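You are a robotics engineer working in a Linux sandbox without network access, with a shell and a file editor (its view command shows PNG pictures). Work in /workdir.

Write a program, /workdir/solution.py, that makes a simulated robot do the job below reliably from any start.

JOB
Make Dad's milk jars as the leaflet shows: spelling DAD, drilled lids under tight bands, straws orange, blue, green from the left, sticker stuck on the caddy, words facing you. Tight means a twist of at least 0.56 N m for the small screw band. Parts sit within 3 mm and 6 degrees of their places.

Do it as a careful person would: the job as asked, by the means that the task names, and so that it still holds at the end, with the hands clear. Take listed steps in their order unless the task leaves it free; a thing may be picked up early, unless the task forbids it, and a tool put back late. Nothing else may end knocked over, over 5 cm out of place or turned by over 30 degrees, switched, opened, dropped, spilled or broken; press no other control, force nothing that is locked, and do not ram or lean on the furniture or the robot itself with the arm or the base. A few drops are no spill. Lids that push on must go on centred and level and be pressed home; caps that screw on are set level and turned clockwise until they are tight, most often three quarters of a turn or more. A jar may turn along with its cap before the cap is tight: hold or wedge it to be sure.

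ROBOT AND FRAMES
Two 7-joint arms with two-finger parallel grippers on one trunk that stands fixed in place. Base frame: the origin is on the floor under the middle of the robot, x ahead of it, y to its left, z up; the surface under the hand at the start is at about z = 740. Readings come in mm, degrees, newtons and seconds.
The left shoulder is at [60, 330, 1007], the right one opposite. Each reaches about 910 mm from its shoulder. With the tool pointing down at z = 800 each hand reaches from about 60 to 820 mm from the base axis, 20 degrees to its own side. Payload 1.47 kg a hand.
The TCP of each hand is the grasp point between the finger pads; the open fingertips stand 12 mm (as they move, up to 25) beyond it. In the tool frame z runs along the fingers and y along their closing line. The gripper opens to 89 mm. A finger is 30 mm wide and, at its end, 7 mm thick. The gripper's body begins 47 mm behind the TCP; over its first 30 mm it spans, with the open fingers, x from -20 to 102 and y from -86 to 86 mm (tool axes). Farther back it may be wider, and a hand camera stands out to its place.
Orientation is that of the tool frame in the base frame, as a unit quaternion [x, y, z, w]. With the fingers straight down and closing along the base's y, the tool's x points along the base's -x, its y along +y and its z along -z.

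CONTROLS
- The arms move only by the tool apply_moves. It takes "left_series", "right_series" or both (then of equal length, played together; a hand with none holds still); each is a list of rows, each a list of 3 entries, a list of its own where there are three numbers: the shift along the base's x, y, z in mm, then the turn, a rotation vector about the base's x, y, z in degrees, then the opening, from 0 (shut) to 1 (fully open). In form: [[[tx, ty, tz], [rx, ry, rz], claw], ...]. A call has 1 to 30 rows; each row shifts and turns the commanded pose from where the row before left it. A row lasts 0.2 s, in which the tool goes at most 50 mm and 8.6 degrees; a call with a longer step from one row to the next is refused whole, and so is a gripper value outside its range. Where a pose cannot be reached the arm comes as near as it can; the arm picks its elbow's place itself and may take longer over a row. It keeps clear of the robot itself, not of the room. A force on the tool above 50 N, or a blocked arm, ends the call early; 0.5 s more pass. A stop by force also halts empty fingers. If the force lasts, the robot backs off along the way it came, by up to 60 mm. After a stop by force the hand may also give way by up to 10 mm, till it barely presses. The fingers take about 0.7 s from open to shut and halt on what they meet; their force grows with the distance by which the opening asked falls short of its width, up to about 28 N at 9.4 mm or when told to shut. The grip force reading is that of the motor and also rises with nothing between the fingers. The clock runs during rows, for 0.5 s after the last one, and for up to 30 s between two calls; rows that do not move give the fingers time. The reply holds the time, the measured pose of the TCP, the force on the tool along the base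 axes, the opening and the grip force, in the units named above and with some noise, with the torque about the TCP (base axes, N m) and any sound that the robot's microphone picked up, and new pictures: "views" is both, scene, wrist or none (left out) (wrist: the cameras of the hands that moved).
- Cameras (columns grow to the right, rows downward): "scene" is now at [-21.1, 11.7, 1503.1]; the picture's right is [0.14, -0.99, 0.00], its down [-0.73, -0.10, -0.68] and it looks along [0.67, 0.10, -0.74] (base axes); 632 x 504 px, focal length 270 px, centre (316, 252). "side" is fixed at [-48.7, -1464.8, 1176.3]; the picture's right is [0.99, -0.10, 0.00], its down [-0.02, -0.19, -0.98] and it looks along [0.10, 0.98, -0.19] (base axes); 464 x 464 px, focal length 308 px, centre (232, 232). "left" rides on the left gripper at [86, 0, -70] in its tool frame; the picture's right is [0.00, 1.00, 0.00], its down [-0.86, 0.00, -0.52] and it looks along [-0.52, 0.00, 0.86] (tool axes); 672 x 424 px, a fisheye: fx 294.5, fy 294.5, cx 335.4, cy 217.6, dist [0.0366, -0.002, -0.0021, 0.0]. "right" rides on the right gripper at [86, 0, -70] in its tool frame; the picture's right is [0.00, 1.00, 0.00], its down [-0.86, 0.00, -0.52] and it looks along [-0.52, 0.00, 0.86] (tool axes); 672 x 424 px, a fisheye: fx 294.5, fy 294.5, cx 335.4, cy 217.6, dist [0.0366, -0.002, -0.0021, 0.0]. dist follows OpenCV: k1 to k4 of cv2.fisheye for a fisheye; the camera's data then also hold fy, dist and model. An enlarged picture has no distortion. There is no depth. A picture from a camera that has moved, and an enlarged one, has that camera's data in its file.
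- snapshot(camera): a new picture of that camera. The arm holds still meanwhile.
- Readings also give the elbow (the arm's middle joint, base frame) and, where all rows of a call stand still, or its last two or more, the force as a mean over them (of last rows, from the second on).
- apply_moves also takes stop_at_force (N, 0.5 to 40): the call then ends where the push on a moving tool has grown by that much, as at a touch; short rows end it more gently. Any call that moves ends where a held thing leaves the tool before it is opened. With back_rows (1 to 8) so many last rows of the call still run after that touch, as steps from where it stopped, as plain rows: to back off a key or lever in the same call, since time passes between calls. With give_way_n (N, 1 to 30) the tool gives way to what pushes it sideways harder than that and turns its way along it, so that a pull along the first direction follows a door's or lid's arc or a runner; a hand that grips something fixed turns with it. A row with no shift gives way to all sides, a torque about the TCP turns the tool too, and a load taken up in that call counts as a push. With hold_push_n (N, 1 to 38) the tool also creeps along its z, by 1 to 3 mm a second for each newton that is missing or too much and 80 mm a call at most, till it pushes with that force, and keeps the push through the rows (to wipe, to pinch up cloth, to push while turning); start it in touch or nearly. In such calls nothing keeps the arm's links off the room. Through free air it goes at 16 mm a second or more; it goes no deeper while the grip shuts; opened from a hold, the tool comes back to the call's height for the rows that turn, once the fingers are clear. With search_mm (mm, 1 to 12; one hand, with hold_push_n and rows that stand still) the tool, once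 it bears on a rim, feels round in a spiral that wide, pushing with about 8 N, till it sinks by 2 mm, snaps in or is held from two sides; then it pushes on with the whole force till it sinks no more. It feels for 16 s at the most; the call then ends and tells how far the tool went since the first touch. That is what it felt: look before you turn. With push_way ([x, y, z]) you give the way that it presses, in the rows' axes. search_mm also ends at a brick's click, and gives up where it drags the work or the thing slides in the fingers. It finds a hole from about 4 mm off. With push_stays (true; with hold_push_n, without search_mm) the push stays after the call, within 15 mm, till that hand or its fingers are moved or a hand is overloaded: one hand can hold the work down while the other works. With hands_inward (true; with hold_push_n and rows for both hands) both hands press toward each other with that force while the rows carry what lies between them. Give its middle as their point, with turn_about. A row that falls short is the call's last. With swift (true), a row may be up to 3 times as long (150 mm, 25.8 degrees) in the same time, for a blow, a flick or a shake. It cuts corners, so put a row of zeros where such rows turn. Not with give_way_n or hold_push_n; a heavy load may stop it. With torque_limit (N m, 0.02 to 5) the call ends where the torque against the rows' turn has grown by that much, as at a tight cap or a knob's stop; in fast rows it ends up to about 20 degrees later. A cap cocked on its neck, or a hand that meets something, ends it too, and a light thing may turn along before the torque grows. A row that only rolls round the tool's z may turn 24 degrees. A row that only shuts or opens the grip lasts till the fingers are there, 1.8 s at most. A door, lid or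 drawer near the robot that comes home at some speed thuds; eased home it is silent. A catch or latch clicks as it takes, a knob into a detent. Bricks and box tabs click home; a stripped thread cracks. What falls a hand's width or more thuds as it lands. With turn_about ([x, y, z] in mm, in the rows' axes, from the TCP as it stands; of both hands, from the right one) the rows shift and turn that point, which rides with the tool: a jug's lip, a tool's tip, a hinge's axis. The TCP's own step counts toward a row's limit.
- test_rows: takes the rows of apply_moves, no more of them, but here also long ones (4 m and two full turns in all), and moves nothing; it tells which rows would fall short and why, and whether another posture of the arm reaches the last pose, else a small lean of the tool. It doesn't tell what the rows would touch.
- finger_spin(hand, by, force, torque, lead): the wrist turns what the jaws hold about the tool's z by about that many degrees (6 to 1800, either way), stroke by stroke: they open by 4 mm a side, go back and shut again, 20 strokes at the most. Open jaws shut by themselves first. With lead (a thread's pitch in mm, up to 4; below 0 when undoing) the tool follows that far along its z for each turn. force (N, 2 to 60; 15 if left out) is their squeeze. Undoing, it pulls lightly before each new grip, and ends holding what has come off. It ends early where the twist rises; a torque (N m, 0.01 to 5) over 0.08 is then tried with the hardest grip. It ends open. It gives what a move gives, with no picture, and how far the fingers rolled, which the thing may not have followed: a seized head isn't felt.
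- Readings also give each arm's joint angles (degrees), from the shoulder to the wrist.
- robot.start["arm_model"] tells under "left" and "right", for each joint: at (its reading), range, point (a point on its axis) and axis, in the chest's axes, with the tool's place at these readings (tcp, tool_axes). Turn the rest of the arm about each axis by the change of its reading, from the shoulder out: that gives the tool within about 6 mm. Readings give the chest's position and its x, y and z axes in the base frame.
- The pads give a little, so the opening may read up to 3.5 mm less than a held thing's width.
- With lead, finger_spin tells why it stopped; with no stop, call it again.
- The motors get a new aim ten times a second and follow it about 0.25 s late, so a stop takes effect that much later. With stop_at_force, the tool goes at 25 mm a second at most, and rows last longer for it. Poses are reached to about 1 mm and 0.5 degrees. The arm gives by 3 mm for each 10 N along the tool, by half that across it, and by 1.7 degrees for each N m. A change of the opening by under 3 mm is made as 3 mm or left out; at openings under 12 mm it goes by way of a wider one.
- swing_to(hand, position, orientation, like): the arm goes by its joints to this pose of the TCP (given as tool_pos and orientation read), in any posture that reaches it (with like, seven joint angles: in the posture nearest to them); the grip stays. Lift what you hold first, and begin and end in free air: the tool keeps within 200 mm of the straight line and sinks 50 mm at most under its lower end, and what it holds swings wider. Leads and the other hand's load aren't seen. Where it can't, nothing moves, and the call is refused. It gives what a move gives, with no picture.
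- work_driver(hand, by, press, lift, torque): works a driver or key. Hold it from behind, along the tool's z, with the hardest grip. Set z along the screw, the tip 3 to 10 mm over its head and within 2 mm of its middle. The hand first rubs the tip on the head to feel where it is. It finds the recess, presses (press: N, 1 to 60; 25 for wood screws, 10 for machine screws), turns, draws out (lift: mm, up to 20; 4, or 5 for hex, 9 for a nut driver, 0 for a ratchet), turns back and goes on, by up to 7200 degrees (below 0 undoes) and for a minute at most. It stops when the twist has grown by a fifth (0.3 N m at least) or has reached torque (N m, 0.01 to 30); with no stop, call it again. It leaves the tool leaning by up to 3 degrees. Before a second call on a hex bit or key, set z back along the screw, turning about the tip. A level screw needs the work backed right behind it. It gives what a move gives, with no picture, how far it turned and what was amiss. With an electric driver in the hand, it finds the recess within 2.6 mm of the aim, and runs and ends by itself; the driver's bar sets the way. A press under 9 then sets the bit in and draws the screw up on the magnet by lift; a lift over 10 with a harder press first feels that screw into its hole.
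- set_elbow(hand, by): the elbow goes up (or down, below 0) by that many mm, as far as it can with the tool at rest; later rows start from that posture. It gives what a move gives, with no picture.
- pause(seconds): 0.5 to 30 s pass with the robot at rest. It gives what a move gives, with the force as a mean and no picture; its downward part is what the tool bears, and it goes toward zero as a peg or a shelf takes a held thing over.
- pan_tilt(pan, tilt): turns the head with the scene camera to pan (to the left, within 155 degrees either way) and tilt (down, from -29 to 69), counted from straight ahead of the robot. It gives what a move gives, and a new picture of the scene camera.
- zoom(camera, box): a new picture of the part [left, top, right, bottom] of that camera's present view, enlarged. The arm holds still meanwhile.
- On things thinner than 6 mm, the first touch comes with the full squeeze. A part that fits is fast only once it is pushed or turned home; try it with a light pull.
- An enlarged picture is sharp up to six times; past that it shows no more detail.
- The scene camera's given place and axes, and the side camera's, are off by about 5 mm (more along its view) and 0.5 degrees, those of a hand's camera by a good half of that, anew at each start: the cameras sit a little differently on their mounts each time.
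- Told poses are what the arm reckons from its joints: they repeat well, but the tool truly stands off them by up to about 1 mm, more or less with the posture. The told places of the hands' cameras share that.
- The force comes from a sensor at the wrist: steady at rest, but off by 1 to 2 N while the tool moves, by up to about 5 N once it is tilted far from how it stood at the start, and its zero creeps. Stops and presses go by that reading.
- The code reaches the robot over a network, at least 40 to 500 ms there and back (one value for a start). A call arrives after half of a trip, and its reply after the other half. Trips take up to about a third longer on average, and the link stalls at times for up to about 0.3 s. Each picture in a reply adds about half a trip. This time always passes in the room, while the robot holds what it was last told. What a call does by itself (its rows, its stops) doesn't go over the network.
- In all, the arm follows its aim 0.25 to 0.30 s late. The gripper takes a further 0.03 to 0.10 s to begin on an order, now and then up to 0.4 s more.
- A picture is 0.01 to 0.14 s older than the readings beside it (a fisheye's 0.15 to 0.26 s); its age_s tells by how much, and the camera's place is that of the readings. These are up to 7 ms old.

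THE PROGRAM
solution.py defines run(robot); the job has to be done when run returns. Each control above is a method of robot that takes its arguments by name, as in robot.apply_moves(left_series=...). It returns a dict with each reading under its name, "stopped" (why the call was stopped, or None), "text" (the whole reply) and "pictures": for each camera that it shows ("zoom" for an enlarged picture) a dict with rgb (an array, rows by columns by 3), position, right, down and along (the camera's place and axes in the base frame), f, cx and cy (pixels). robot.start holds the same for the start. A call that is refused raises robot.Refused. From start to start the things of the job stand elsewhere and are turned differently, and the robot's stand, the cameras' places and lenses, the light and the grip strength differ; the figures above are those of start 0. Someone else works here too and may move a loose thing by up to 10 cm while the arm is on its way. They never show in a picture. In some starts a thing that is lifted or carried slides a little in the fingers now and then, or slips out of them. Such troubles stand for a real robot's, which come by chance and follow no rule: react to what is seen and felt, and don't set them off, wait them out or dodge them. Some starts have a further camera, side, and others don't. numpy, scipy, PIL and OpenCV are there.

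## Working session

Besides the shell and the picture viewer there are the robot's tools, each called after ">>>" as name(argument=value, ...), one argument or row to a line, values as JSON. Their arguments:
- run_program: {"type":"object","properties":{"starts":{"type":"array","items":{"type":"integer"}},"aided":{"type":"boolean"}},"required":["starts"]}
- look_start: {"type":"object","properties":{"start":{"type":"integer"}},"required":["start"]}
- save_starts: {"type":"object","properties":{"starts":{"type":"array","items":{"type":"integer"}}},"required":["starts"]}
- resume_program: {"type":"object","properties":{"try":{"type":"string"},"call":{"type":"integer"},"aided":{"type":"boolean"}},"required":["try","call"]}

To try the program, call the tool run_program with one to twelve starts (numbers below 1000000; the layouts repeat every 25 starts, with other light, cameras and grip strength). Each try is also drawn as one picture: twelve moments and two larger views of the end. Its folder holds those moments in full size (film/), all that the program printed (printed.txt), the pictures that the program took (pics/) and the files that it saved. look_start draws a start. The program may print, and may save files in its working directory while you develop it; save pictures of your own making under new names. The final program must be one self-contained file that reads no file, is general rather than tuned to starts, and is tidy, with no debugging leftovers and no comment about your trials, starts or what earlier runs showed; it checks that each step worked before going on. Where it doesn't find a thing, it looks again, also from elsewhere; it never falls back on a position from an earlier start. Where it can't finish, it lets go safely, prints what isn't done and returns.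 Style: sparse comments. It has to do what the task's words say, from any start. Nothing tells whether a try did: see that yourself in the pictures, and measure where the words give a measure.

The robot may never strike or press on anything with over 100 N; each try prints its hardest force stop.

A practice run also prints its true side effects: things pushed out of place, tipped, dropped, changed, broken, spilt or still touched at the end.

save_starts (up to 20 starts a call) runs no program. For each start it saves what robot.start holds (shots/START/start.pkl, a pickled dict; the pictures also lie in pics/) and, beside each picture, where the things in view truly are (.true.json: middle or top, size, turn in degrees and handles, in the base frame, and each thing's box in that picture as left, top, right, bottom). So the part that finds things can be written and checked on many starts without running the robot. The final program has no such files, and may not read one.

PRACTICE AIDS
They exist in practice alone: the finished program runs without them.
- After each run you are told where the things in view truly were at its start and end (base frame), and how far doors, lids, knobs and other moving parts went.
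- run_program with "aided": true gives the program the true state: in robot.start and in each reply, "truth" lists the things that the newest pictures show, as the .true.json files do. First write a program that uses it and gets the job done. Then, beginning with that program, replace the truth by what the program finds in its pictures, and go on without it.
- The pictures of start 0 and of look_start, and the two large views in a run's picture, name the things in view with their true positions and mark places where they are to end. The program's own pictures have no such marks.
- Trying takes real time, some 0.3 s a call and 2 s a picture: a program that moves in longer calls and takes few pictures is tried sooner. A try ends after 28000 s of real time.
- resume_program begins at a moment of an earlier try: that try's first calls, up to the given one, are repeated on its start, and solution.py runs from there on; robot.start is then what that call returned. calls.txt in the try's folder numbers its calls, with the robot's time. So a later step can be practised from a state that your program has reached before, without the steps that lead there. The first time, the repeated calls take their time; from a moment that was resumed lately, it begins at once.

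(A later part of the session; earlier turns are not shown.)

>>> run_program(
  starts=[67,68,72,119,123,124,128,131],
  aided=true,
)

```text
start 67: the program ran to its end; ended at 931 s after 557 calls; force stops 0; side effects: none; picture: runs/050_start67/film.png
truly, at the start (base frame, mm): oak jar caddy middle [617.0, 48.0, 757.0], turned 178.0 degrees; small mason jar middle [583.0, 317.0, 793.0], turned -84.0 degrees; small drilled lid middle [660.0, -185.0, 759.0], turned -90.0 degrees; striped straw middle [749.0, 315.0, 825.0], turned -84.0 degrees; small mason jar middle [608.0, 227.0, 793.0], turned -84.0 degrees; small drilled lid middle [660.0, -277.0, 759.0], turned -90.0 degrees; striped straw middle [736.0, 435.0, 825.0], turned -84.0 degrees; small mason jar middle [545.0, 418.0, 793.0], turned 103.0 degrees; small drilled lid middle [660.0, -369.0, 759.0], turned -90.0 degrees; striped straw middle [743.0, 375.0, 825.0], turned -84.0 degrees; speech bubble sticker middle [570.0, -261.0, 786.0], turned -90.0 degrees; small screw band middle [747.0, -185.0, 753.0], turned -90.0 degrees; small screw band middle [747.0, -369.0, 753.0], turned -90.0 degrees; small screw band middle [747.0, -277.0, 753.0], turned -90.0 degrees; jar tray middle [642.0, 324.0, 760.0], turned -84.0 degrees
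truly, at the end (base frame, mm): oak jar caddy middle [429.0, -9.0, 757.0], turned -89.0 degrees; small mason jar middle [337.0, 224.0, 787.0], turned -130.0 degrees; small drilled lid middle [660.0, -185.0, 759.0], turned -90.0 degrees; striped straw middle [749.0, 315.0, 825.0], turned -84.0 degrees; small mason jar middle [454.0, -9.0, 799.0], turned -89.0 degrees; small drilled lid middle [660.0, -277.0, 759.0], turned -90.0 degrees; striped straw middle [736.0, 435.0, 825.0], turned -84.0 degrees; small mason jar middle [455.0, -84.0, 799.0], turned -89.0 degrees; small drilled lid middle [660.0, -369.0, 759.0], turned -90.0 degrees; striped straw middle [743.0, 375.0, 825.0], turned -84.0 degrees; speech bubble sticker middle [395.0, -10.0, 774.0], turned -90.0 degrees; small screw band middle [747.0, -185.0, 753.0], turned -90.0 degrees; small screw band middle [747.0, -369.0, 753.0], turned -90.0 degrees; small screw band middle [747.0, -277.0, 753.0], turned -90.0 degrees
jar 1: the jar has slipped
jar 1: the jar catches on something
jar 3: no jar was found
jar 3: no jar was found
jar 3: no jar was found
jar 3: no jar was found
jar 3: no jar was found

start 68: the program ran to its end; ended at 1394 s after 902 calls; force stops 0; side effects: none; picture: runs/050_start68/film.png
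truly, at the start (base frame, mm): oak jar caddy middle [545.0, 2.0, 757.0], turned 88.0 degrees; small mason jar middle [588.0, 309.0, 793.0], turned -89.0 degrees; small drilled lid middle [660.0, -185.0, 759.0], turned -90.0 degrees; striped straw middle [753.0, 291.0, 825.0], turned -89.0 degrees; small mason jar middle [604.0, 216.0, 793.0], turned -89.0 degrees; small drilled lid middle [660.0, -277.0, 759.0], turned -90.0 degrees; striped straw middle [752.0, 411.0, 825.0], turned -89.0 degrees; small mason jar middle [597.0, 402.0, 793.0], turned -89.0 degrees; small drilled lid middle [660.0, -369.0, 759.0], turned -90.0 degrees; striped straw middle [753.0, 351.0, 825.0], turned -89.0 degrees; speech bubble sticker middle [570.0, -261.0, 786.0], turned -90.0 degrees; small screw band middle [747.0, -185.0, 753.0], turned -90.0 degrees; small screw band middle [747.0, -369.0, 753.0], turned -90.0 degrees; small screw band middle [747.0, -277.0, 753.0], turned -90.0 degrees; jar tray middle [648.0, 310.0, 760.0], turned -89.0 degrees; lid tray middle [655.0, -280.0, 763.0], turned -90.0 degrees
truly, at the end (base frame, mm): oak jar caddy middle [427.0, -4.0, 757.0], turned -90.0 degrees; small mason jar middle [454.0, -78.0, 799.0], turned -90.0 degrees; small drilled lid middle [454.0, -5.0, 847.0], turned -74.0 degrees; striped straw middle [452.0, 71.0, 832.0], turned -123.0 degrees; small mason jar middle [454.0, -5.0, 799.0], turned -90.0 degrees; small drilled lid middle [452.0, 71.0, 847.0], turned -89.0 degrees; striped straw middle [454.0, -5.0, 832.0], turned -122.0 degrees; small mason jar middle [452.0, 71.0, 799.0], turned -90.0 degrees; small drilled lid middle [454.0, -78.0, 847.0], turned -90.0 degrees; striped straw middle [454.0, -78.0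, 832.0], turned -121.0 degrees; speech bubble sticker middle [392.0, -5.0, 774.0], turned -91.0 degrees; small screw band middle [454.0, -5.0, 843.0], turned -97.0 degrees; small screw band middle [454.0, -78.0, 843.0], turned -99.0 degrees; small screw band middle [452.0, 71.0, 843.0], turned -98.0 degrees
jar 1: the jar has slipped
lid 2: the lid is not in the hand
tightening band 1: injected
band 2: the band is not in the hand
the green straw: injected

start 72: the program ran to its end; ended at 1389 s after 939 calls; force stops 1, the hardest at 50 N; side effects: none; picture: runs/050_start72/film.png
truly, at the start (base frame, mm): oak jar caddy middle [658.0, 38.0, 757.0], turned 162.0 degrees; small mason jar middle [595.0, 320.0, 793.0], turned -90.0 degrees; small drilled lid middle [660.0, -185.0, 759.0], turned -90.0 degrees; striped straw middle [760.0, 300.0, 825.0], turned -90.0 degrees; small mason jar middle [610.0, 227.0, 793.0], turned -90.0 degrees; small drilled lid middle [660.0, -277.0, 759.0], turned -90.0 degrees; striped straw middle [760.0, 420.0, 825.0], turned -90.0 degrees; small mason jar middle [586.0, 432.0, 793.0], turned -124.0 degrees; small drilled lid middle [660.0, -369.0, 759.0], turned -90.0 degrees; striped straw middle [760.0, 360.0, 825.0], turned -90.0 degrees; speech bubble sticker middle [570.0, -260.0, 786.0], turned -90.0 degrees; small screw band middle [747.0, -185.0, 753.0], turned -90.0 degrees; small screw band middle [747.0, -369.0, 753.0], turned -90.0 degrees; small screw band middle [747.0, -277.0, 753.0], turned -90.0 degrees; lid tray middle [655.0, -280.0, 763.0], turned -90.0 degrees
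truly, at the end (base frame, mm): oak jar caddy middle [427.0, -5.0, 757.0], turned -91.0 degrees; small mason jar middle [454.0, 69.0, 799.0], turned -90.0 degrees; small drilled lid middle [454.0, 69.0, 847.0], turned -88.0 degrees; striped straw middle [760.0, 300.0, 825.0], turned -90.0 degrees; small mason jar middle [453.0, -6.0, 799.0], turned -91.0 degrees; small drilled lid middle [453.0, -5.0, 847.0], turned -91.0 degrees; striped straw middle [760.0, 420.0, 825.0], turned -90.0 degrees; small mason jar middle [453.0, -79.0, 799.0], turned -90.0 degrees; small drilled lid middle [437.0, -67.0, 848.0], turned -83.0 degrees; striped straw middle [760.0, 360.0, 825.0], turned -90.0 degrees; speech bubble sticker middle [393.0, -5.0, 774.0], turned -91.0 degrees; small screw band middle [454.0, 69.0, 843.0], turned -95.0 degrees; small screw band middle [486.0, -149.0, 755.0], turned 169.0 degrees; small screw band middle [453.0, -6.0, 843.0], turned -99.0 degrees
jar 2: the jar has slipped
lid 3: the lid is not in the hand
band 1: the band is not in the hand
band 3: injected
band 3: no band was found
band 3: the fingers met something beside the band
band 3: the right hand was stopped: stopped in row 5 (right hand): the force on the tool passed its limit at 50 N (the readings are from after the stop); the commanded pose is now the measured one
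band 3: the fingers met something beside the band

start 119: the program ran to its end; ended at 1395 s after 923 calls; force stops 0; side effects: none; picture: runs/050_start119/film.png
truly, at the start (base frame, mm): oak jar caddy middle [603.0, -78.0, 757.0], turned -95.0 degrees; small mason jar middle [594.0, 214.0, 793.0], turned -89.0 degrees; small drilled lid middle [659.0, -279.0, 759.0], turned -92.0 degrees; striped straw middle [760.0, 196.0, 825.0], turned -89.0 degrees; small mason jar middle [611.0, 122.0, 793.0], turned -89.0 degrees; small drilled lid middle [655.0, -371.0, 759.0], turned -92.0 degrees; striped straw middle [759.0, 316.0, 825.0], turned -89.0 degrees; small mason jar middle [603.0, 307.0, 793.0], turned -89.0 degrees; small drilled lid middle [652.0, -462.0, 759.0], turned -92.0 degrees; striped straw middle [759.0, 256.0, 825.0], turned -89.0 degrees; speech bubble sticker middle [565.0, -351.0, 786.0], turned -92.0 degrees; small screw band middle [746.0, -282.0, 753.0], turned -92.0 degrees; small screw band middle [739.0, -466.0, 753.0], turned -92.0 degrees; small screw band middle [742.0, -374.0, 753.0], turned -92.0 degrees; jar tray middle [655.0, 215.0, 760.0], turned -89.0 degrees; lid tray middle [650.0, -373.0, 763.0], turned -92.0 degrees
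truly, at the end (base frame, mm): oak jar caddy middle [426.0, -7.0, 757.0], turned -91.0 degrees; small mason jar middle [452.0, -80.0, 799.0], turned -90.0 degrees; small drilled lid middle [452.0, -80.0, 847.0], turned -139.0 degrees; striped straw middle [453.0, 66.0, 832.0], turned -117.0 degrees; small mason jar middle [452.0, -7.0, 799.0], turned -91.0 degrees; small drilled lid middle [452.0, -7.0, 847.0], turned -93.0 degrees; striped straw middle [453.0, -6.0, 832.0], turned -123.0 degrees; small mason jar middle [453.0, 66.0, 799.0], turned -91.0 degrees; small drilled lid middle [453.0, 66.0, 847.0], turned -93.0 degrees; striped straw middle [452.0, -80.0, 832.0], turned -123.0 degrees; speech bubble sticker middle [391.0, -6.0, 774.0], turned -91.0 degrees; small screw band middle [452.0, -80.0, 843.0], turned -98.0 degrees; small screw band middle [453.0, 66.0, 843.0], turned -101.0 degrees; small screw band middle [452.0, -7.0, 843.0], turned -99.0 degrees; lid tray middle [650.0, -373.0, 763.0], turned -92.0 degrees
jar 2: the jar has slipped
lid 3: the lid is not in the hand
lid 3: the fingers met something beside the lid
band 1: the band is not in the hand
band 3: injected

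start 123: the program ran to its end; ended at 729 s after 443 calls; force stops 0; side effects: spilled 94 ml or g; something was spilt; picture: runs/050_start123/film.png
truly, at the start (base frame, mm): oak jar caddy middle [585.0, 19.0, 757.0], turned -112.0 degrees; small mason jar middle [595.0, 320.0, 793.0], turned -90.0 degrees; small drilled lid middle [653.0, -197.0, 759.0], turned -90.0 degrees; striped straw middle [760.0, 300.0, 825.0], turned -90.0 degrees; small mason jar middle [610.0, 227.0, 793.0], turned -90.0 degrees; small drilled lid middle [652.0, -289.0, 759.0], turned -90.0 degrees; striped straw middle [760.0, 420.0, 825.0], turned -90.0 degrees; small mason jar middle [605.0, 413.0, 793.0], turned -90.0 degrees; small drilled lid middle [652.0, -381.0, 759.0], turned -90.0 degrees; striped straw middle [760.0, 360.0, 825.0], turned -90.0 degrees; speech bubble sticker middle [562.0, -272.0, 786.0], turned -90.0 degrees; small screw band middle [740.0, -197.0, 753.0], turned -90.0 degrees; small screw band middle [739.0, -381.0, 753.0], turned -90.0 degrees; small screw band middle [739.0, -289.0, 753.0], turned -90.0 degrees
truly, at the end (base frame, mm): oak jar caddy middle [428.0, -4.0, 757.0], turned -91.0 degrees; small mason jar middle [373.0, -194.0, 767.0], turned -30.0 degrees; small drilled lid middle [653.0, -197.0, 759.0], turned -90.0 degrees; striped straw middle [760.0, 300.0, 825.0], turned -90.0 degrees; small mason jar middle [454.0, -4.0, 799.0], turned -90.0 degrees; small drilled lid middle [652.0, -289.0, 759.0], turned -90.0 degrees; striped straw middle [760.0, 420.0, 825.0], turned -90.0 degrees; small mason jar middle [452.0, -77.0, 799.0], turned -90.0 degrees; small drilled lid middle [652.0, -381.0, 759.0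], turned -90.0 degrees; striped straw middle [760.0, 360.0, 825.0], turned -90.0 degrees; speech bubble sticker middle [393.0, -4.0, 774.0], turned -92.0 degrees; small screw band middle [740.0, -197.0, 753.0], turned -90.0 degrees; small screw band middle [739.0, -381.0, 753.0], turned -90.0 degrees; small screw band middle [739.0, -289.0, 753.0], turned -90.0 degrees
jar 1: the jar has slipped
jar 3: no jar was found
jar 3: no jar was found
jar 3: no jar was found
jar 3: no jar was found
jar 3: no jar was found

start 124: the program ran to its end; ended at 1332 s after 886 calls; force stops 0; side effects: none; picture: runs/050_start124/film.png
truly, at the start (base frame, mm): oak jar caddy middle [649.0, 14.0, 757.0], turned 175.0 degrees; small mason jar middle [588.0, 327.0, 793.0], turned -91.0 degrees; small drilled lid middle [654.0, -185.0, 759.0], turned -96.0 degrees; striped straw middle [753.0, 304.0, 825.0], turned -91.0 degrees; small mason jar middle [601.0, 234.0, 793.0], turned -91.0 degrees; small drilled lid middle [644.0, -276.0, 759.0], turned -96.0 degrees; striped straw middle [756.0, 424.0, 825.0], turned -91.0 degrees; small mason jar middle [548.0, 441.0, 793.0], turned -62.0 degrees; small drilled lid middle [635.0, -368.0, 759.0], turned -96.0 degrees; striped straw middle [754.0, 364.0, 825.0], turned -91.0 degrees; speech bubble sticker middle [556.0, -251.0, 786.0], turned -96.0 degrees; small screw band middle [740.0, -194.0, 753.0], turned -96.0 degrees; small screw band middle [721.0, -377.0, 753.0], turned -96.0 degrees; small screw band middle [731.0, -285.0, 753.0], turned -96.0 degrees; lid tray middle [639.0, -279.0, 763.0], turned -96.0 degrees; jar tray middle [649.0, 326.0, 760.0], turned -91.0 degrees
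truly, at the end (base frame, mm): oak jar caddy middle [425.0, -5.0, 757.0], turned -91.0 degrees; small mason jar middle [451.0, 68.0, 799.0], turned -92.0 degrees; small drilled lid middle [450.0, -79.0, 847.0], turned -100.0 degrees; striped straw middle [452.0, 68.0, 832.0], turned -111.0 degrees; small mason jar middle [451.0, -6.0, 799.0], turned -91.0 degrees; small drilled lid middle [451.0, -6.0, 847.0], turned -98.0 degrees; striped straw middle [451.0, -7.0, 832.0], turned -125.0 degrees; small mason jar middle [450.0, -79.0, 799.0], turned -91.0 degrees; small drilled lid middle [452.0, 69.0, 847.0], turned -98.0 degrees; striped straw middle [451.0, -79.0, 832.0], turned -125.0 degrees; speech bubble sticker middle [390.0, -5.0, 774.0], turned -92.0 degrees; small screw band middle [450.0, -79.0, 843.0], turned -110.0 degrees; small screw band middle [452.0, 68.0, 843.0], turned -106.0 degrees; small screw band middle [451.0, -6.0, 843.0], turned -105.0 degrees
jar 2: the jar has slipped
lid 3: the lid is not in the hand
band 1: the band is not in the hand
band 3: injected

start 128: the program ran to its end; ended at 906 s after 608 calls; force stops 1, the hardest at 50 N; side effects: none; picture: runs/050_start128/film.png
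truly, at the start (base frame, mm): oak jar caddy middle [576.0, 12.0, 757.0], turned 32.0 degrees; small mason jar middle [592.0, 321.0, 793.0], turned -88.0 degrees; small drilled lid middle [660.0, -185.0, 759.0], turned -90.0 degrees; striped straw middle [757.0, 306.0, 825.0], turned -88.0 degrees; small mason jar middle [609.0, 228.0, 793.0], turned -88.0 degrees; small drilled lid middle [660.0, -277.0, 759.0], turned -90.0 degrees; striped straw middle [754.0, 426.0, 825.0], turned -88.0 degrees; small mason jar middle [599.0, 414.0, 793.0], turned -88.0 degrees; small drilled lid middle [660.0, -369.0, 759.0], turned -90.0 degrees; striped straw middle [755.0, 366.0, 825.0], turned -88.0 degrees; speech bubble sticker middle [570.0, -261.0, 786.0], turned -90.0 degrees; small screw band middle [747.0, -185.0, 753.0], turned -90.0 degrees; small screw band middle [747.0, -369.0, 753.0], turned -90.0 degrees; small screw band middle [747.0, -277.0, 753.0], turned -90.0 degrees; jar tray middle [652.0, 323.0, 760.0], turned -88.0 degrees
truly, at the end (base frame, mm): oak jar caddy middle [429.0, -4.0, 757.0], turned -91.0 degrees; small mason jar middle [454.0, -79.0, 799.0], turned -90.0 degrees; small drilled lid middle [457.0, 70.0, 847.0], turned -90.0 degrees; striped straw middle [757.0, 306.0, 825.0], turned -88.0 degrees; small mason jar middle [455.0, -4.0, 799.0], turned -91.0 degrees; small drilled lid middle [469.0, -172.0, 741.0], turned -95.0 degrees; striped straw middle [754.0, 426.0, 825.0], turned -88.0 degrees; small mason jar middle [456.0, 70.0, 799.0], turned -91.0 degrees; small drilled lid middle [455.0, -4.0, 847.0], turned -90.0 degrees; striped straw middle [755.0, 366.0, 825.0], turned -88.0 degrees; speech bubble sticker middle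 [396.0, -4.0, 774.0], turned -91.0 degrees; small screw band middle [748.0, -185.0, 753.0], turned -90.0 degrees; small screw band middle [748.0, -369.0, 753.0], turned -90.0 degrees; small screw band middle [748.0, -277.0, 753.0], turned -90.0 degrees
jar 2: the jar has slipped
lid 3: the lid is not in the hand
lid 3: the fingers met something beside the lid
lid 3: the lid is not in the hand
lid 3: the right hand was stopped: stopped in row 3 (right hand): the held thing left the tool; the commanded pose is now the measured one
lid 3: the lid is not in the hand

start 131: the program ran to its end; ended at 1383 s after 896 calls; force stops 0; side effects: none; picture: runs/050_start131/film.png
truly, at the start (base frame, mm): oak jar caddy middle [609.0, -78.0, 757.0], turned -85.0 degrees; small mason jar middle [595.0, 220.0, 793.0], turned -90.0 degrees; small drilled lid middle [656.0, -289.0, 759.0], turned -92.0 degrees; striped straw middle [760.0, 200.0, 825.0], turned -90.0 degrees; small mason jar middle [610.0, 127.0, 793.0], turned -90.0 degrees; small drilled lid middle [653.0, -380.0, 759.0], turned -92.0 degrees; striped straw middle [760.0, 320.0, 825.0], turned -90.0 degrees; small mason jar middle [577.0, 322.0, 793.0], turned 111.0 degrees; small drilled lid middle [650.0, -472.0, 759.0], turned -92.0 degrees; striped straw middle [760.0, 260.0, 825.0], turned -90.0 degrees; speech bubble sticker middle [563.0, -361.0, 786.0], turned -92.0 degrees; small screw band middle [743.0, -291.0, 753.0], turned -92.0 degrees; small screw band middle [737.0, -475.0, 753.0], turned -92.0 degrees; small screw band middle [740.0, -383.0, 753.0], turned -92.0 degrees; jar tray middle [655.0, 220.0, 760.0], turned -90.0 degrees
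truly, at the end (base frame, mm): oak jar caddy middle [426.0, -7.0, 757.0], turned -91.0 degrees; small mason jar middle [454.0, 68.0, 799.0], turned -91.0 degrees; small drilled lid middle [450.0, -82.0, 847.0], turned -96.0 degrees; striped straw middle [453.0, 68.0, 832.0], turned -123.0 degrees; small mason jar middle [452.0, -7.0, 799.0], turned -91.0 degrees; small drilled lid middle [452.0, -7.0, 847.0], turned -91.0 degrees; striped straw middle [451.0, -8.0, 832.0], turned -124.0 degrees; small mason jar middle [450.0, -82.0, 799.0], turned -91.0 degrees; small drilled lid middle [454.0, 68.0, 847.0], turned -93.0 degrees; striped straw middle [450.0, -82.0, 832.0], turned -123.0 degrees; speech bubble sticker middle [391.0, -6.0, 774.0], turned -92.0 degrees; small screw band middle [450.0, -82.0, 843.0], turned -100.0 degrees; small screw band middle [454.0, 68.0, 843.0], turned -100.0 degrees; small screw band middle [452.0, -7.0, 843.0], turned -101.0 degrees; lid tray middle [648.0, -383.0, 763.0], turned -92.0 degrees
jar 1: the jar has slipped
lid 2: the lid is not in the hand
tightening band 1: injected
band 2: the band is not in the hand
the green straw: injected
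```

```bash
cd /workdir; awk '/===== jar 1/{f=1} /===== jar 2/{f=0} f' runs/050_start67/say.txt | grep -v "held jar\|place_jar.carry left" | cut -c1-170 | head -34; echo; awk '/===== jar 3/{f=1} f' runs/050_start67/say.txt | cut -c1-170 | head -12; echo; awk '/===== jar 1/{f=1} /===== jar 2/{f=0} f' runs/050_start123/say.txt | grep -A12 INJECT | cut -c1-170
```

```text
#168 622s ===== jar 1 time 267.1
#172 632s survey jar 0.60(603,235) 0.53(578,325) 0.51(534,425)
#176 642s place_jar.next_jar.examine_jar jar 0.57 [543.15 416.68 805.79] yaw 0.0 tilt 0.0 true [545.0, 418.0] yaw 103 tilt 0 z [746.0, 841.0]
#176 642s place_jar.next_jar.examine_jar read_label 0.23 D yaw 115.5
#179 652s place_jar.next_jar.examine_jar jar 0.66 [544.37 418.08 805.49] yaw 0.0 tilt 0.0 true [545.0, 418.0] yaw 103 tilt 0 z [746.0, 841.0]
#179 653s place_jar.next_jar.examine_jar read_label 0.31 D yaw 31.1
#182 663s place_jar.next_jar.examine_jar jar 0.68 [545.93 416.69 805.91] yaw 0.0 tilt 0.0 true [545.0, 418.0] yaw 103 tilt 0 z [746.0, 841.0]
#182 664s place_jar.next_jar.examine_jar read_label 0.76 D yaw 13.0
#185 673s place_jar.look_down.see jar 0.68 [543.77 417.59 805.99] yaw 0.0 tilt 0.0 true [545.0, 418.0] yaw 103 tilt 0 z [746.0, 841.0]
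#188 678s place_jar.confirm.see jar 0.61 [544.01 417.72 805.72] yaw 0.0 tilt 0.0 true [545.0, 418.0] yaw 103 tilt 0 z [746.0, 841.0]
#189 683s    place_jar left [543.6, 417.5, 815.9] F [-0.3, 0.0, 0.2] T [0.0, -0.04, 0.0] gap 68.8 
#201 742s INJECT drop ('jar 1', 'place_jar.carry') [381.0, 185.6, 852.6]
#204 782s TROUBLE place_jar.carry.weigh the jar has slipped
#207 791s    let_go.set_down left [381.7, 185.2, 852.5] F [0.2, 0.0, 0.4] T [0.0, -0.04, 0.01] gap 45.1 stopped in row 4 (left hand): the force on the tool changed by as 
#214 808s survey caddy 0.87(421,3) 0.69(474,2) 0.65(421,-70) 0.62(421,76) 0.53(417,146) 0.53(522,-50)
#219 819s place_jar.next_jar.visit_caddy.measure_caddy.see caddy 0.85 [426.81  -5.02 772.93] yaw 0.1 tilt 0.0 true [429.0, -5.0] yaw -90 tilt 0 z [740.0, 774.0]
#222 823s place_jar.next_jar.visit_caddy.measure_caddy.see caddy 0.86 [426.71  -5.64 773.11] yaw 0.0 tilt 0.0 true [429.0, -5.0] yaw -90 tilt 0 z [740.0, 774.0]
#226 828s place_jar.next_jar.examine_jar jar 0.43 [398.15 164.59 806.82] yaw 0.0 tilt 0.0 true [382.0, 186.0] yaw -90 tilt 0 z [740.0, 835.0]
#229 833s place_jar.next_jar.examine_jar.look_down.see jar 0.29 [378.13 186.62 808.63] yaw 0.0 tilt 0.0 true [382.0, 186.0] yaw -90 tilt 0 z [740.0, 835.0]
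#229 833s TROUBLE place_jar.next_jar.examine_jar.look_down.see the jar is not where it was
#233 841s survey jar 0.59(603,235) 0.52(578,325)
#237 848s place_jar.next_jar.examine_jar jar 0.58 [580.6  316.68 806.02] yaw 0.0 tilt 0.0 true [583.0, 317.0] yaw -84 tilt 0 z [746.0, 841.0]
#237 848s place_jar.next_jar.examine_jar read_label 0.70 D yaw -173.4
#240 855s place_jar.look_down.see jar 0.70 [581.56 317.06 805.58] yaw 0.0 tilt 0.0 true [583.0, 317.0] yaw -84 tilt 0 z [746.0, 841.0]
#243 859s place_jar.confirm.see jar 0.62 [581.7  317.2  805.37] yaw 0.0 tilt 0.0 true [583.0, 317.0] yaw -84 tilt 0 z [746.0, 841.0]
#244 863s    place_jar left [581.7, 316.6, 816.3] F [-0.4, -0.2, 0.1] T [0.04, -0.05, 0.0] gap 68.8 
#266 933s TROUBLE place_jar.carry the jar catches on something
#269 942s    let_go.set_down left [381.6, 185.8, 810.4] F [-0.3, 0.3, -2.6] T [-0.02, -0.03, 0.0] gap 54.4 stopped in row 11 (left hand): the force on the tool changed by
#276 954s survey caddy 0.86(421,-2) 0.70(474,-2) 0.66(421,70) 0.64(421,-76) 0.58(421,144) 0.51(809,414)
#281 962s place_jar.next_jar.visit_caddy.measure_caddy.see caddy 0.84 [426.61  -9.3  773.02] yaw 1.0 tilt 0.0 true [429.0, -9.0] yaw -89 tilt 0 z [740.0, 774.0]
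#284 966s place_jar.next_jar.visit_caddy.measure_caddy.see caddy 0.84 [427.21  -9.75 773.27] yaw 1.1 tilt 0.0 true [429.0, -9.0] yaw -89 tilt 0 z [740.0, 774.0]
#288 972s place_jar.next_jar.examine_jar jar 0.66 [368.96 133.36 801.74] yaw 0.0 tilt 0.0 true [371.0, 132.0] yaw -89 tilt 0 z [740.0, 835.0]
#288 972s place_jar.next_jar.examine_jar read_label 0.56 D yaw 180.0
#291 981s place_jar.next_jar.examine_jar jar 0.51 [381.71 185.65 795.08] yaw 0.0 tilt 0.0 true [382.0, 186.0] yaw -90 tilt 0 z [740.0, 835.0]

#428 1321s ===== jar 3 time 741.0
#432 1328s survey jar 0.46(457,-75) 0.43(456,0)
#435 1333s survey jar 0.44(458,-76) 0.44(457,0)
#441 1343s survey jar 
#441 1343s TROUBLE place_jar.next_jar no jar was found
#448 1355s survey caddy 0.75(424,-2) 0.65(474,-2) 0.55(421,70) 0.54(424,-73) 0.52(809,414) 0.51(421,144)
#453 1362s place_jar.next_jar.visit_caddy.measure_caddy.see caddy 0.72 [426.99  -9.15 773.84] yaw 1.2 tilt 0.0 true [429.0, -9.0] yaw -89 tilt 0 z [740.0, 774.0]
#456 1366s place_jar.next_jar.visit_caddy.measure_caddy.see caddy 0.69 [426.83  -9.92 773.47] yaw 1.2 tilt 0.0 true [429.0, -9.0] yaw -89 tilt 0 z [740.0, 774.0]
#460 1373s survey jar 0.46(457,-75) 0.44(456,0)
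#463 1378s survey jar 0.45(458,-76) 0.43(458,0)
#469 1388s survey jar 
#469 1388s TROUBLE place_jar.next_jar no jar was found

#153 531s INJECT drop ('jar 1', 'place_jar.carry') [381.5, -78.2, 852.5]
#156 557s TROUBLE place_jar.carry.weigh the jar has slipped
#159 567s    let_go.set_down left [381.4, -78.3, 852.5] F [0.6, -0.1, 0.4] T [0.05, 0.05, 0.02] gap 54.5 stopped in row 4 (left hand): the force on the tool changed by as
#166 581s survey caddy 0.81(427,-8) 0.61(480,-8) 0.60(427,64) 0.57(427,-82) 0.52(607,-322) 0.50(539,-323)
#171 590s place_jar.next_jar.visit_caddy.measure_caddy.see caddy 0.85 [427.89  -3.73 773.09] yaw -0.4 tilt 0.0 true [428.0, -4.0] yaw -90 tilt 0 z [740.0, 774.0]
#174 594s place_jar.next_jar.visit_caddy.measure_caddy.see caddy 0.83 [428.22  -4.04 773.69] yaw -0.3 tilt 0.0 true [428.0, -4.0] yaw -90 tilt 0 z [740.0, 774.0]
#177 600s place_jar.next_jar.examine_jar jar 0.73 [381.2  -76.48 833.72] yaw 0.0 tilt 0.0 true [382.0, -77.0] yaw -90 tilt 0 z [774.0, 869.0]
#177 601s place_jar.next_jar.examine_jar read_label 0.25 A yaw 163.4
#180 610s place_jar.next_jar.examine_jar jar 0.59 [383.32 -77.4  833.79] yaw 0.0 tilt 0.0 true [382.0, -77.0] yaw -90 tilt 0 z [774.0, 869.0]
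#180 611s place_jar.next_jar.examine_jar read_label 0.22 D yaw -29.2
#183 619s place_jar.next_jar.examine_jar jar 0.50 [381.98 -79.41 833.35] yaw 0.0 tilt 0.0 true [382.0, -77.0] yaw -90 tilt 0 z [774.0, 869.0]
#186 625s place_jar.next_jar.examine_jar.look_down.see jar 0.60 [381.69 -78.68 831.27] yaw 0.0 tilt 0.0 true [382.0, -77.0] yaw -90 tilt 0 z [774.0, 869.0]
#186 626s place_jar.next_jar.examine_jar read_label 0.25 D yaw -124.7
```

```bash
cd /workdir && awk '/===== band 3/{f=1} f' runs/050_start72/say.txt | grep -v "caddy" | cut -c1-190 | head -44; echo;  awk '/===== lid 3/{f=1} f' runs/050_start128/say.txt | grep -v "caddy" | cut -c1-190 | head -44
```

```text
#675 1941s ===== band 3 time 1016.0
#678 1955s place_band.fetch.examine.see band 0.68 [ 747.69 -367.57  759.95] yaw 0.0 tilt 0.0 true [747.0, -369.0] yaw -90 tilt 0 z [746.0, 760.0]
#681 1963s place_band.fetch.examine.look_down.see band 0.72 [ 747.45 -368.17  759.79] yaw 0.0 tilt 0.0 true [747.0, -369.0] yaw -90 tilt 0 z [746.0, 760.0]
#684 1976s    place_band.fetch.take right [747.6, -367.9, 772.1] F [0.2, 0.2, -0.2] T [-0.02, 0.05, 0.01] gap 64.8 
#688 1987s place_band.fetch.take.__init__ band 0.74 [ 748.46 -368.19  759.68] yaw 0.0 tilt 0.0 true [748.0, -369.0] yaw -90 tilt 0 z [746.0, 760.0]
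#695 2015s place_band.look_down.see lid 0.88 [453.04 -77.2  849.57] yaw 0.0 tilt 0.0 true [453.0, -78.0] yaw -106 tilt 0 z [846.0, 849.0]
#698 2025s place_band.seat held band [-0.29  0.56 12.2 ] slide [0. 0. 0.] tilt 0.1 pos [453.81 -76.63 871.2 ] true [453.0, -77.0] yaw -89 tilt 0 z [857.0, 871.0]
#706 2047s    place_band.seat.lower right [452.6, -76.5, 874.7] F [0.2, 0.3, -0.2] T [-0.02, 0.08, 0.03] gap 51.2 stopped in row 6 (right hand): the force on the tool changed by as muc
#706 2047s INJECT raise ('band 3', 'place_band.seat.lower') [452.6, -76.5, 874.7]
#706 2047s TROUBLE place_band.seat.lower injected
#707 2051s    let_go.set_down right [452.5, -76.5, 874.5] F [0.1, 0.4, 0.0] T [-0.04, 0.06, 0.03] gap 51.2 stopped in row 4 (right hand): the force on the tool changed by as muc
#735 2119s place_band.retake.look_down.see band 0.38 [458.62 -75.75 858.72] yaw 0.0 tilt 0.0 
#735 2119s TROUBLE place_band.retake.look_down.see the band is not where it was
#738 2126s place_band.fetch.examine.see band 0.33 [461.53 -75.82 788.55] yaw 0.0 tilt 0.0 
#738 2126s TROUBLE place_band.fetch.examine.see the band is not where it was
#742 2140s survey band 0.76(477,-148) 0.60(393,-25) 0.55(447,-1) 0.52(450,64) 0.52(447,-75) 0.47(504,77)
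#746 2157s place_band.fetch.examine.see band 0.43 [394.93 -28.95 751.64] yaw 0.0 tilt 0.0 
#746 2157s TROUBLE place_band.fetch.examine.see the band is not where it was
#749 2167s place_band.fetch.examine.see band 0.45 [ 485.9  -151.34  751.8 ] yaw 0.0 tilt 0.0 true [486.0, -149.0] yaw 169 tilt 18 z [739.0, 770.0]
#749 2167s TROUBLE place_band.fetch.examine.see the band is not where it was
#753 2182s survey band 0.76(478,-148) 0.62(393,-25) 0.54(450,-3) 0.52(441,73) 0.51(448,-75) 0.45(504,77)
#757 2199s place_band.fetch.examine.see band 0.43 [395.42 -28.88 751.48] yaw 0.0 tilt 0.0 
#757 2199s TROUBLE place_band.fetch.examine.see the band is not where it was
#760 2209s place_band.fetch.examine.see band 0.47 [ 484.37 -148.28  759.86] yaw 0.0 tilt 0.0 true [486.0, -149.0] yaw 169 tilt 18 z [739.0, 770.0]
#760 2209s TROUBLE place_band.fetch.examine.see the band is not where it was
#763 2222s place_band.fetch.examine.see band 0.34 [411.8   83.53 754.79] yaw 0.0 tilt 0.0 true [454.0, 69.0] yaw -96 tilt 0 z [836.0, 850.0]
#763 2222s TROUBLE place_band.fetch.examine.see the band is not where it was
#770 2255s survey band 0.68(482,-147) 0.44(391,18) 0.43(417,-112)
#774 2271s place_band.fetch.examine.see band 0.44 [ 490.82 -151.64  753.18] yaw 0.0 tilt 0.0 true [486.0, -149.0] yaw 169 tilt 18 z [739.0, 770.0]
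#774 2271s TROUBLE place_band.fetch.examine.see the band is not where it was
#777 2283s place_band.fetch.examine.see band 0.42 [395.98   7.93 756.42] yaw 0.0 tilt 0.0 true [453.0, -6.0] yaw -99 tilt 0 z [836.0, 850.0]
#777 2283s TROUBLE place_band.fetch.examine.see the band is not where it was
#780 2294s place_band.fetch.examine.see band 0.35 [454.12 -81.15 788.59] yaw 0.0 tilt 0.0 
#780 2294s TROUBLE place_band.fetch.examine.see the band is not where it was
#780 2294s TROUBLE place_band.fetch no band was found
#807 2363s place_band.retake.look_down.see band 0.36 [458.4  -75.44 858.39] yaw 0.0 tilt 0.0 
#807 2363s TROUBLE place_band.retake.look_down.see the band is not where it was
#811 2376s survey band 0.76(477,-148) 0.61(393,-25) 0.55(447,-1) 0.52(450,64) 0.50(447,-75) 0.47(504,77)
#815 2400s place_band.fetch.examine.see band 0.42 [398.36  15.24 757.7 ] yaw 0.0 tilt 0.0 true [453.0, -6.0] yaw -99 tilt 0 z [836.0, 850.0]
#815 2400s TROUBLE place_band.fetch.examine.see the band is not where it was
#818 2410s place_band.fetch.examine.see band 0.62 [ 487.68 -150.85  751.73] yaw 0.0 tilt 0.0 true [486.0, -149.0] yaw 169 tilt 18 z [739.0, 770.0]
#821 2418s place_band.fetch.examine.look_down.see band 0.53 [ 484.55 -148.44  752.59] yaw 0.0 tilt 0.0 true [486.0, -149.0] yaw 169 tilt 18 z [739.0, 770.0]
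#829 2446s    place_band.fetch.take right [483.5, -147.9, 777.6] F [0.2, 0.1, 0.2] T [0.02, 0.06, 0.0] gap 64.8 stopped in row 7 (right hand): the force on the tool changed by as muc
#829 2446s TROUBLE place_band.fetch.take the fingers met something beside the band

#426 1199s ===== lid 3 time 661.9
#429 1203s place_lid.fetch.examine.see lid 0.74 [ 662.28 -276.96  761.86] yaw 0.0 tilt 0.0 true [661.0, -277.0] yaw -90 tilt 0 z [758.0, 761.0]
#432 1206s place_lid.fetch.examine.look_down.see lid 0.83 [ 662.53 -276.68  761.87] yaw 0.0 tilt 0.0 true [661.0, -277.0] yaw -90 tilt 0 z [758.0, 761.0]
#440 1214s    place_lid.fetch.take right [662.0, -277.4, 777.8] F [0.2, -0.1, 0.2] T [0.02, 0.03, 0.0] gap 60.5 
#444 1221s place_lid.fetch.take.__init__ lid 0.68 [ 663.58 -277.    761.3 ] yaw 0.0 tilt 0.0 true [662.0, -277.0] yaw -90 tilt 0 z [758.0, 761.0]
#447 1230s INJECT drop ('lid 3', 'place_lid.fetch') [453.6, -201.8, 821.9]
#449 1234s TROUBLE place_lid.fetch.feel the lid is not in the hand
#468 1258s place_lid.retake.look_down.see lid 0.13 [448.95 -77.2  847.92] yaw 0.0 tilt 0.0 
#468 1258s TROUBLE place_lid.retake.look_down.see the lid is not where it was
#471 1261s place_lid.fetch.examine.see lid 0.84 [ 449.12 -205.03  743.61] yaw 0.0 tilt 0.0 true [448.0, -205.0] yaw -91 tilt 0 z [740.0, 743.0]
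#474 1263s place_lid.fetch.examine.look_down.see lid 0.91 [ 449.33 -205.08  744.6 ] yaw 0.0 tilt 0.0 true [448.0, -205.0] yaw -91 tilt 0 z [740.0, 743.0]
#482 1273s    place_lid.fetch.take right [449.2, -204.8, 767.5] F [0.1, -0.9, 0.5] T [0.1, 0.02, -0.01] gap 60.9 stopped in row 16 (right hand): the force on the tool changed by as mu
#482 1273s TROUBLE place_lid.fetch.take the fingers met something beside the lid
#501 1299s place_lid.retake.look_down.see lid 0.06 [461.67 -77.85 847.53] yaw 0.0 tilt 0.0 
#501 1299s TROUBLE place_lid.retake.look_down.see the lid is not where it was
#505 1304s survey lid 0.91(446,-201) 0.58(462,75) 0.58(462,-85) 0.57(755,-182) 0.56(761,-280) 0.56(414,13)
#509 1310s place_lid.fetch.examine.see lid 0.82 [ 449.02 -204.29  743.78] yaw 0.0 tilt 0.0 true [448.0, -205.0] yaw -91 tilt 0 z [740.0, 743.0]
#512 1313s place_lid.fetch.examine.look_down.see lid 0.91 [ 448.93 -204.01  744.57] yaw 0.0 tilt 0.0 true [448.0, -205.0] yaw -91 tilt 0 z [740.0, 743.0]
#520 1322s    place_lid.fetch.take right [448.9, -203.8, 761.1] F [-0.5, 0.1, 0.7] T [0.01, -0.06, 0.0] gap 60.9 stopped in row 19 (right hand): the force on the tool changed by as mu
#523 1326s    place_lid.fetch.take.__init__.__init__ right [450.5, -203.0, 767.5] F [0.0, 0.1, 0.3] T [-0.01, 0.0, 0.0] gap 0.0 stopped in row 1 (right hand): the held thing left the tool; t
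#523 1326s TROUBLE place_lid.fetch.take.__init__.__init__.feel the lid is not in the hand
#542 1352s place_lid.retake.look_down.see lid 0.28 [458.68 -60.22 847.65] yaw 0.0 tilt 0.0 true [455.0, -4.0] yaw -90 tilt 0 z [846.0, 849.0]
#542 1352s TROUBLE place_lid.retake.look_down.see the lid is not where it was
#546 1357s survey lid 0.91(459,-189) 0.59(754,-185) 0.58(463,76) 0.57(462,-85) 0.57(412,13) 0.56(755,-369)
#550 1363s place_lid.fetch.examine.see lid 0.87 [ 461.53 -191.9   744.29] yaw 0.0 tilt 0.0 true [461.0, -193.0] yaw -90 tilt 0 z [740.0, 743.0]
#553 1366s place_lid.fetch.examine.look_down.see lid 0.92 [ 461.72 -191.81  744.55] yaw 0.0 tilt 0.0 true [461.0, -193.0] yaw -90 tilt 0 z [740.0, 743.0]
#560 1375s    place_lid.fetch.take right [461.5, -191.6, 761.0] F [0.4, -0.3, 1.1] T [0.04, 0.04, 0.0] gap 60.9 stopped in row 19 (right hand): the force on the tool changed by as mu
#565 1382s place_lid.fetch.take.__init__ lid 0.77 [ 461.17 -191.82  743.57] yaw 0.0 tilt 0.0 true [461.0, -192.0] yaw -90 tilt 0 z [740.0, 743.0]
#568 1390s    place_lid right [461.0, -192.8, 891.2] F [0.0, -0.1, 0.3] T [0.01, 0.01, -0.01] gap 0.0 stopped in row 3 (right hand): the held thing left the tool; the comma
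#568 1390s TROUBLE place_lid the right hand was stopped: stopped in row 3 (right hand): the held thing left the tool; the commanded pose is now the measured one
#587 1414s place_lid.retake.look_down.see lid 0.12 [448.82 -77.35 847.94] yaw 0.0 tilt 0.0 
#587 1414s TROUBLE place_lid.retake.look_down.see the lid is not where it was
#590 1419s place_lid.fetch.examine.see lid 0.85 [ 458.54 -190.18  744.33] yaw 0.0 tilt 0.0 true [457.0, -191.0] yaw -85 tilt 0 z [740.0, 743.0]
#593 1421s place_lid.fetch.examine.look_down.see lid 0.91 [ 458.74 -190.2   744.75] yaw 0.0 tilt 0.0 true [457.0, -191.0] yaw -85 tilt 0 z [740.0, 743.0]
#598 1428s    place_lid.fetch.take right [458.6, -189.9, 761.1] F [0.3, -0.1, 0.9] T [-0.02, 0.03, 0.01] gap 60.9 stopped in row 19 (right hand): the force on the tool changed by as mu
#601 1431s    place_lid.fetch.take.__init__.__init__ right [457.9, -190.4, 764.8] F [-0.3, -0.1, 0.9] T [-0.03, -0.02, -0.01] gap 3.1 stopped in row 1 (right hand): the force on the tool pas
#601 1431s TROUBLE place_lid.fetch.take.__init__.__init__.feel the lid is not in the hand
#604 1439s    let_go.set_down right [458.1, -190.2, 764.8] F [-0.3, 0.0, 0.4] T [0.01, -0.05, -0.01] gap 2.7 stopped in row 2 (right hand): the force on the tool changed by as muc
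```

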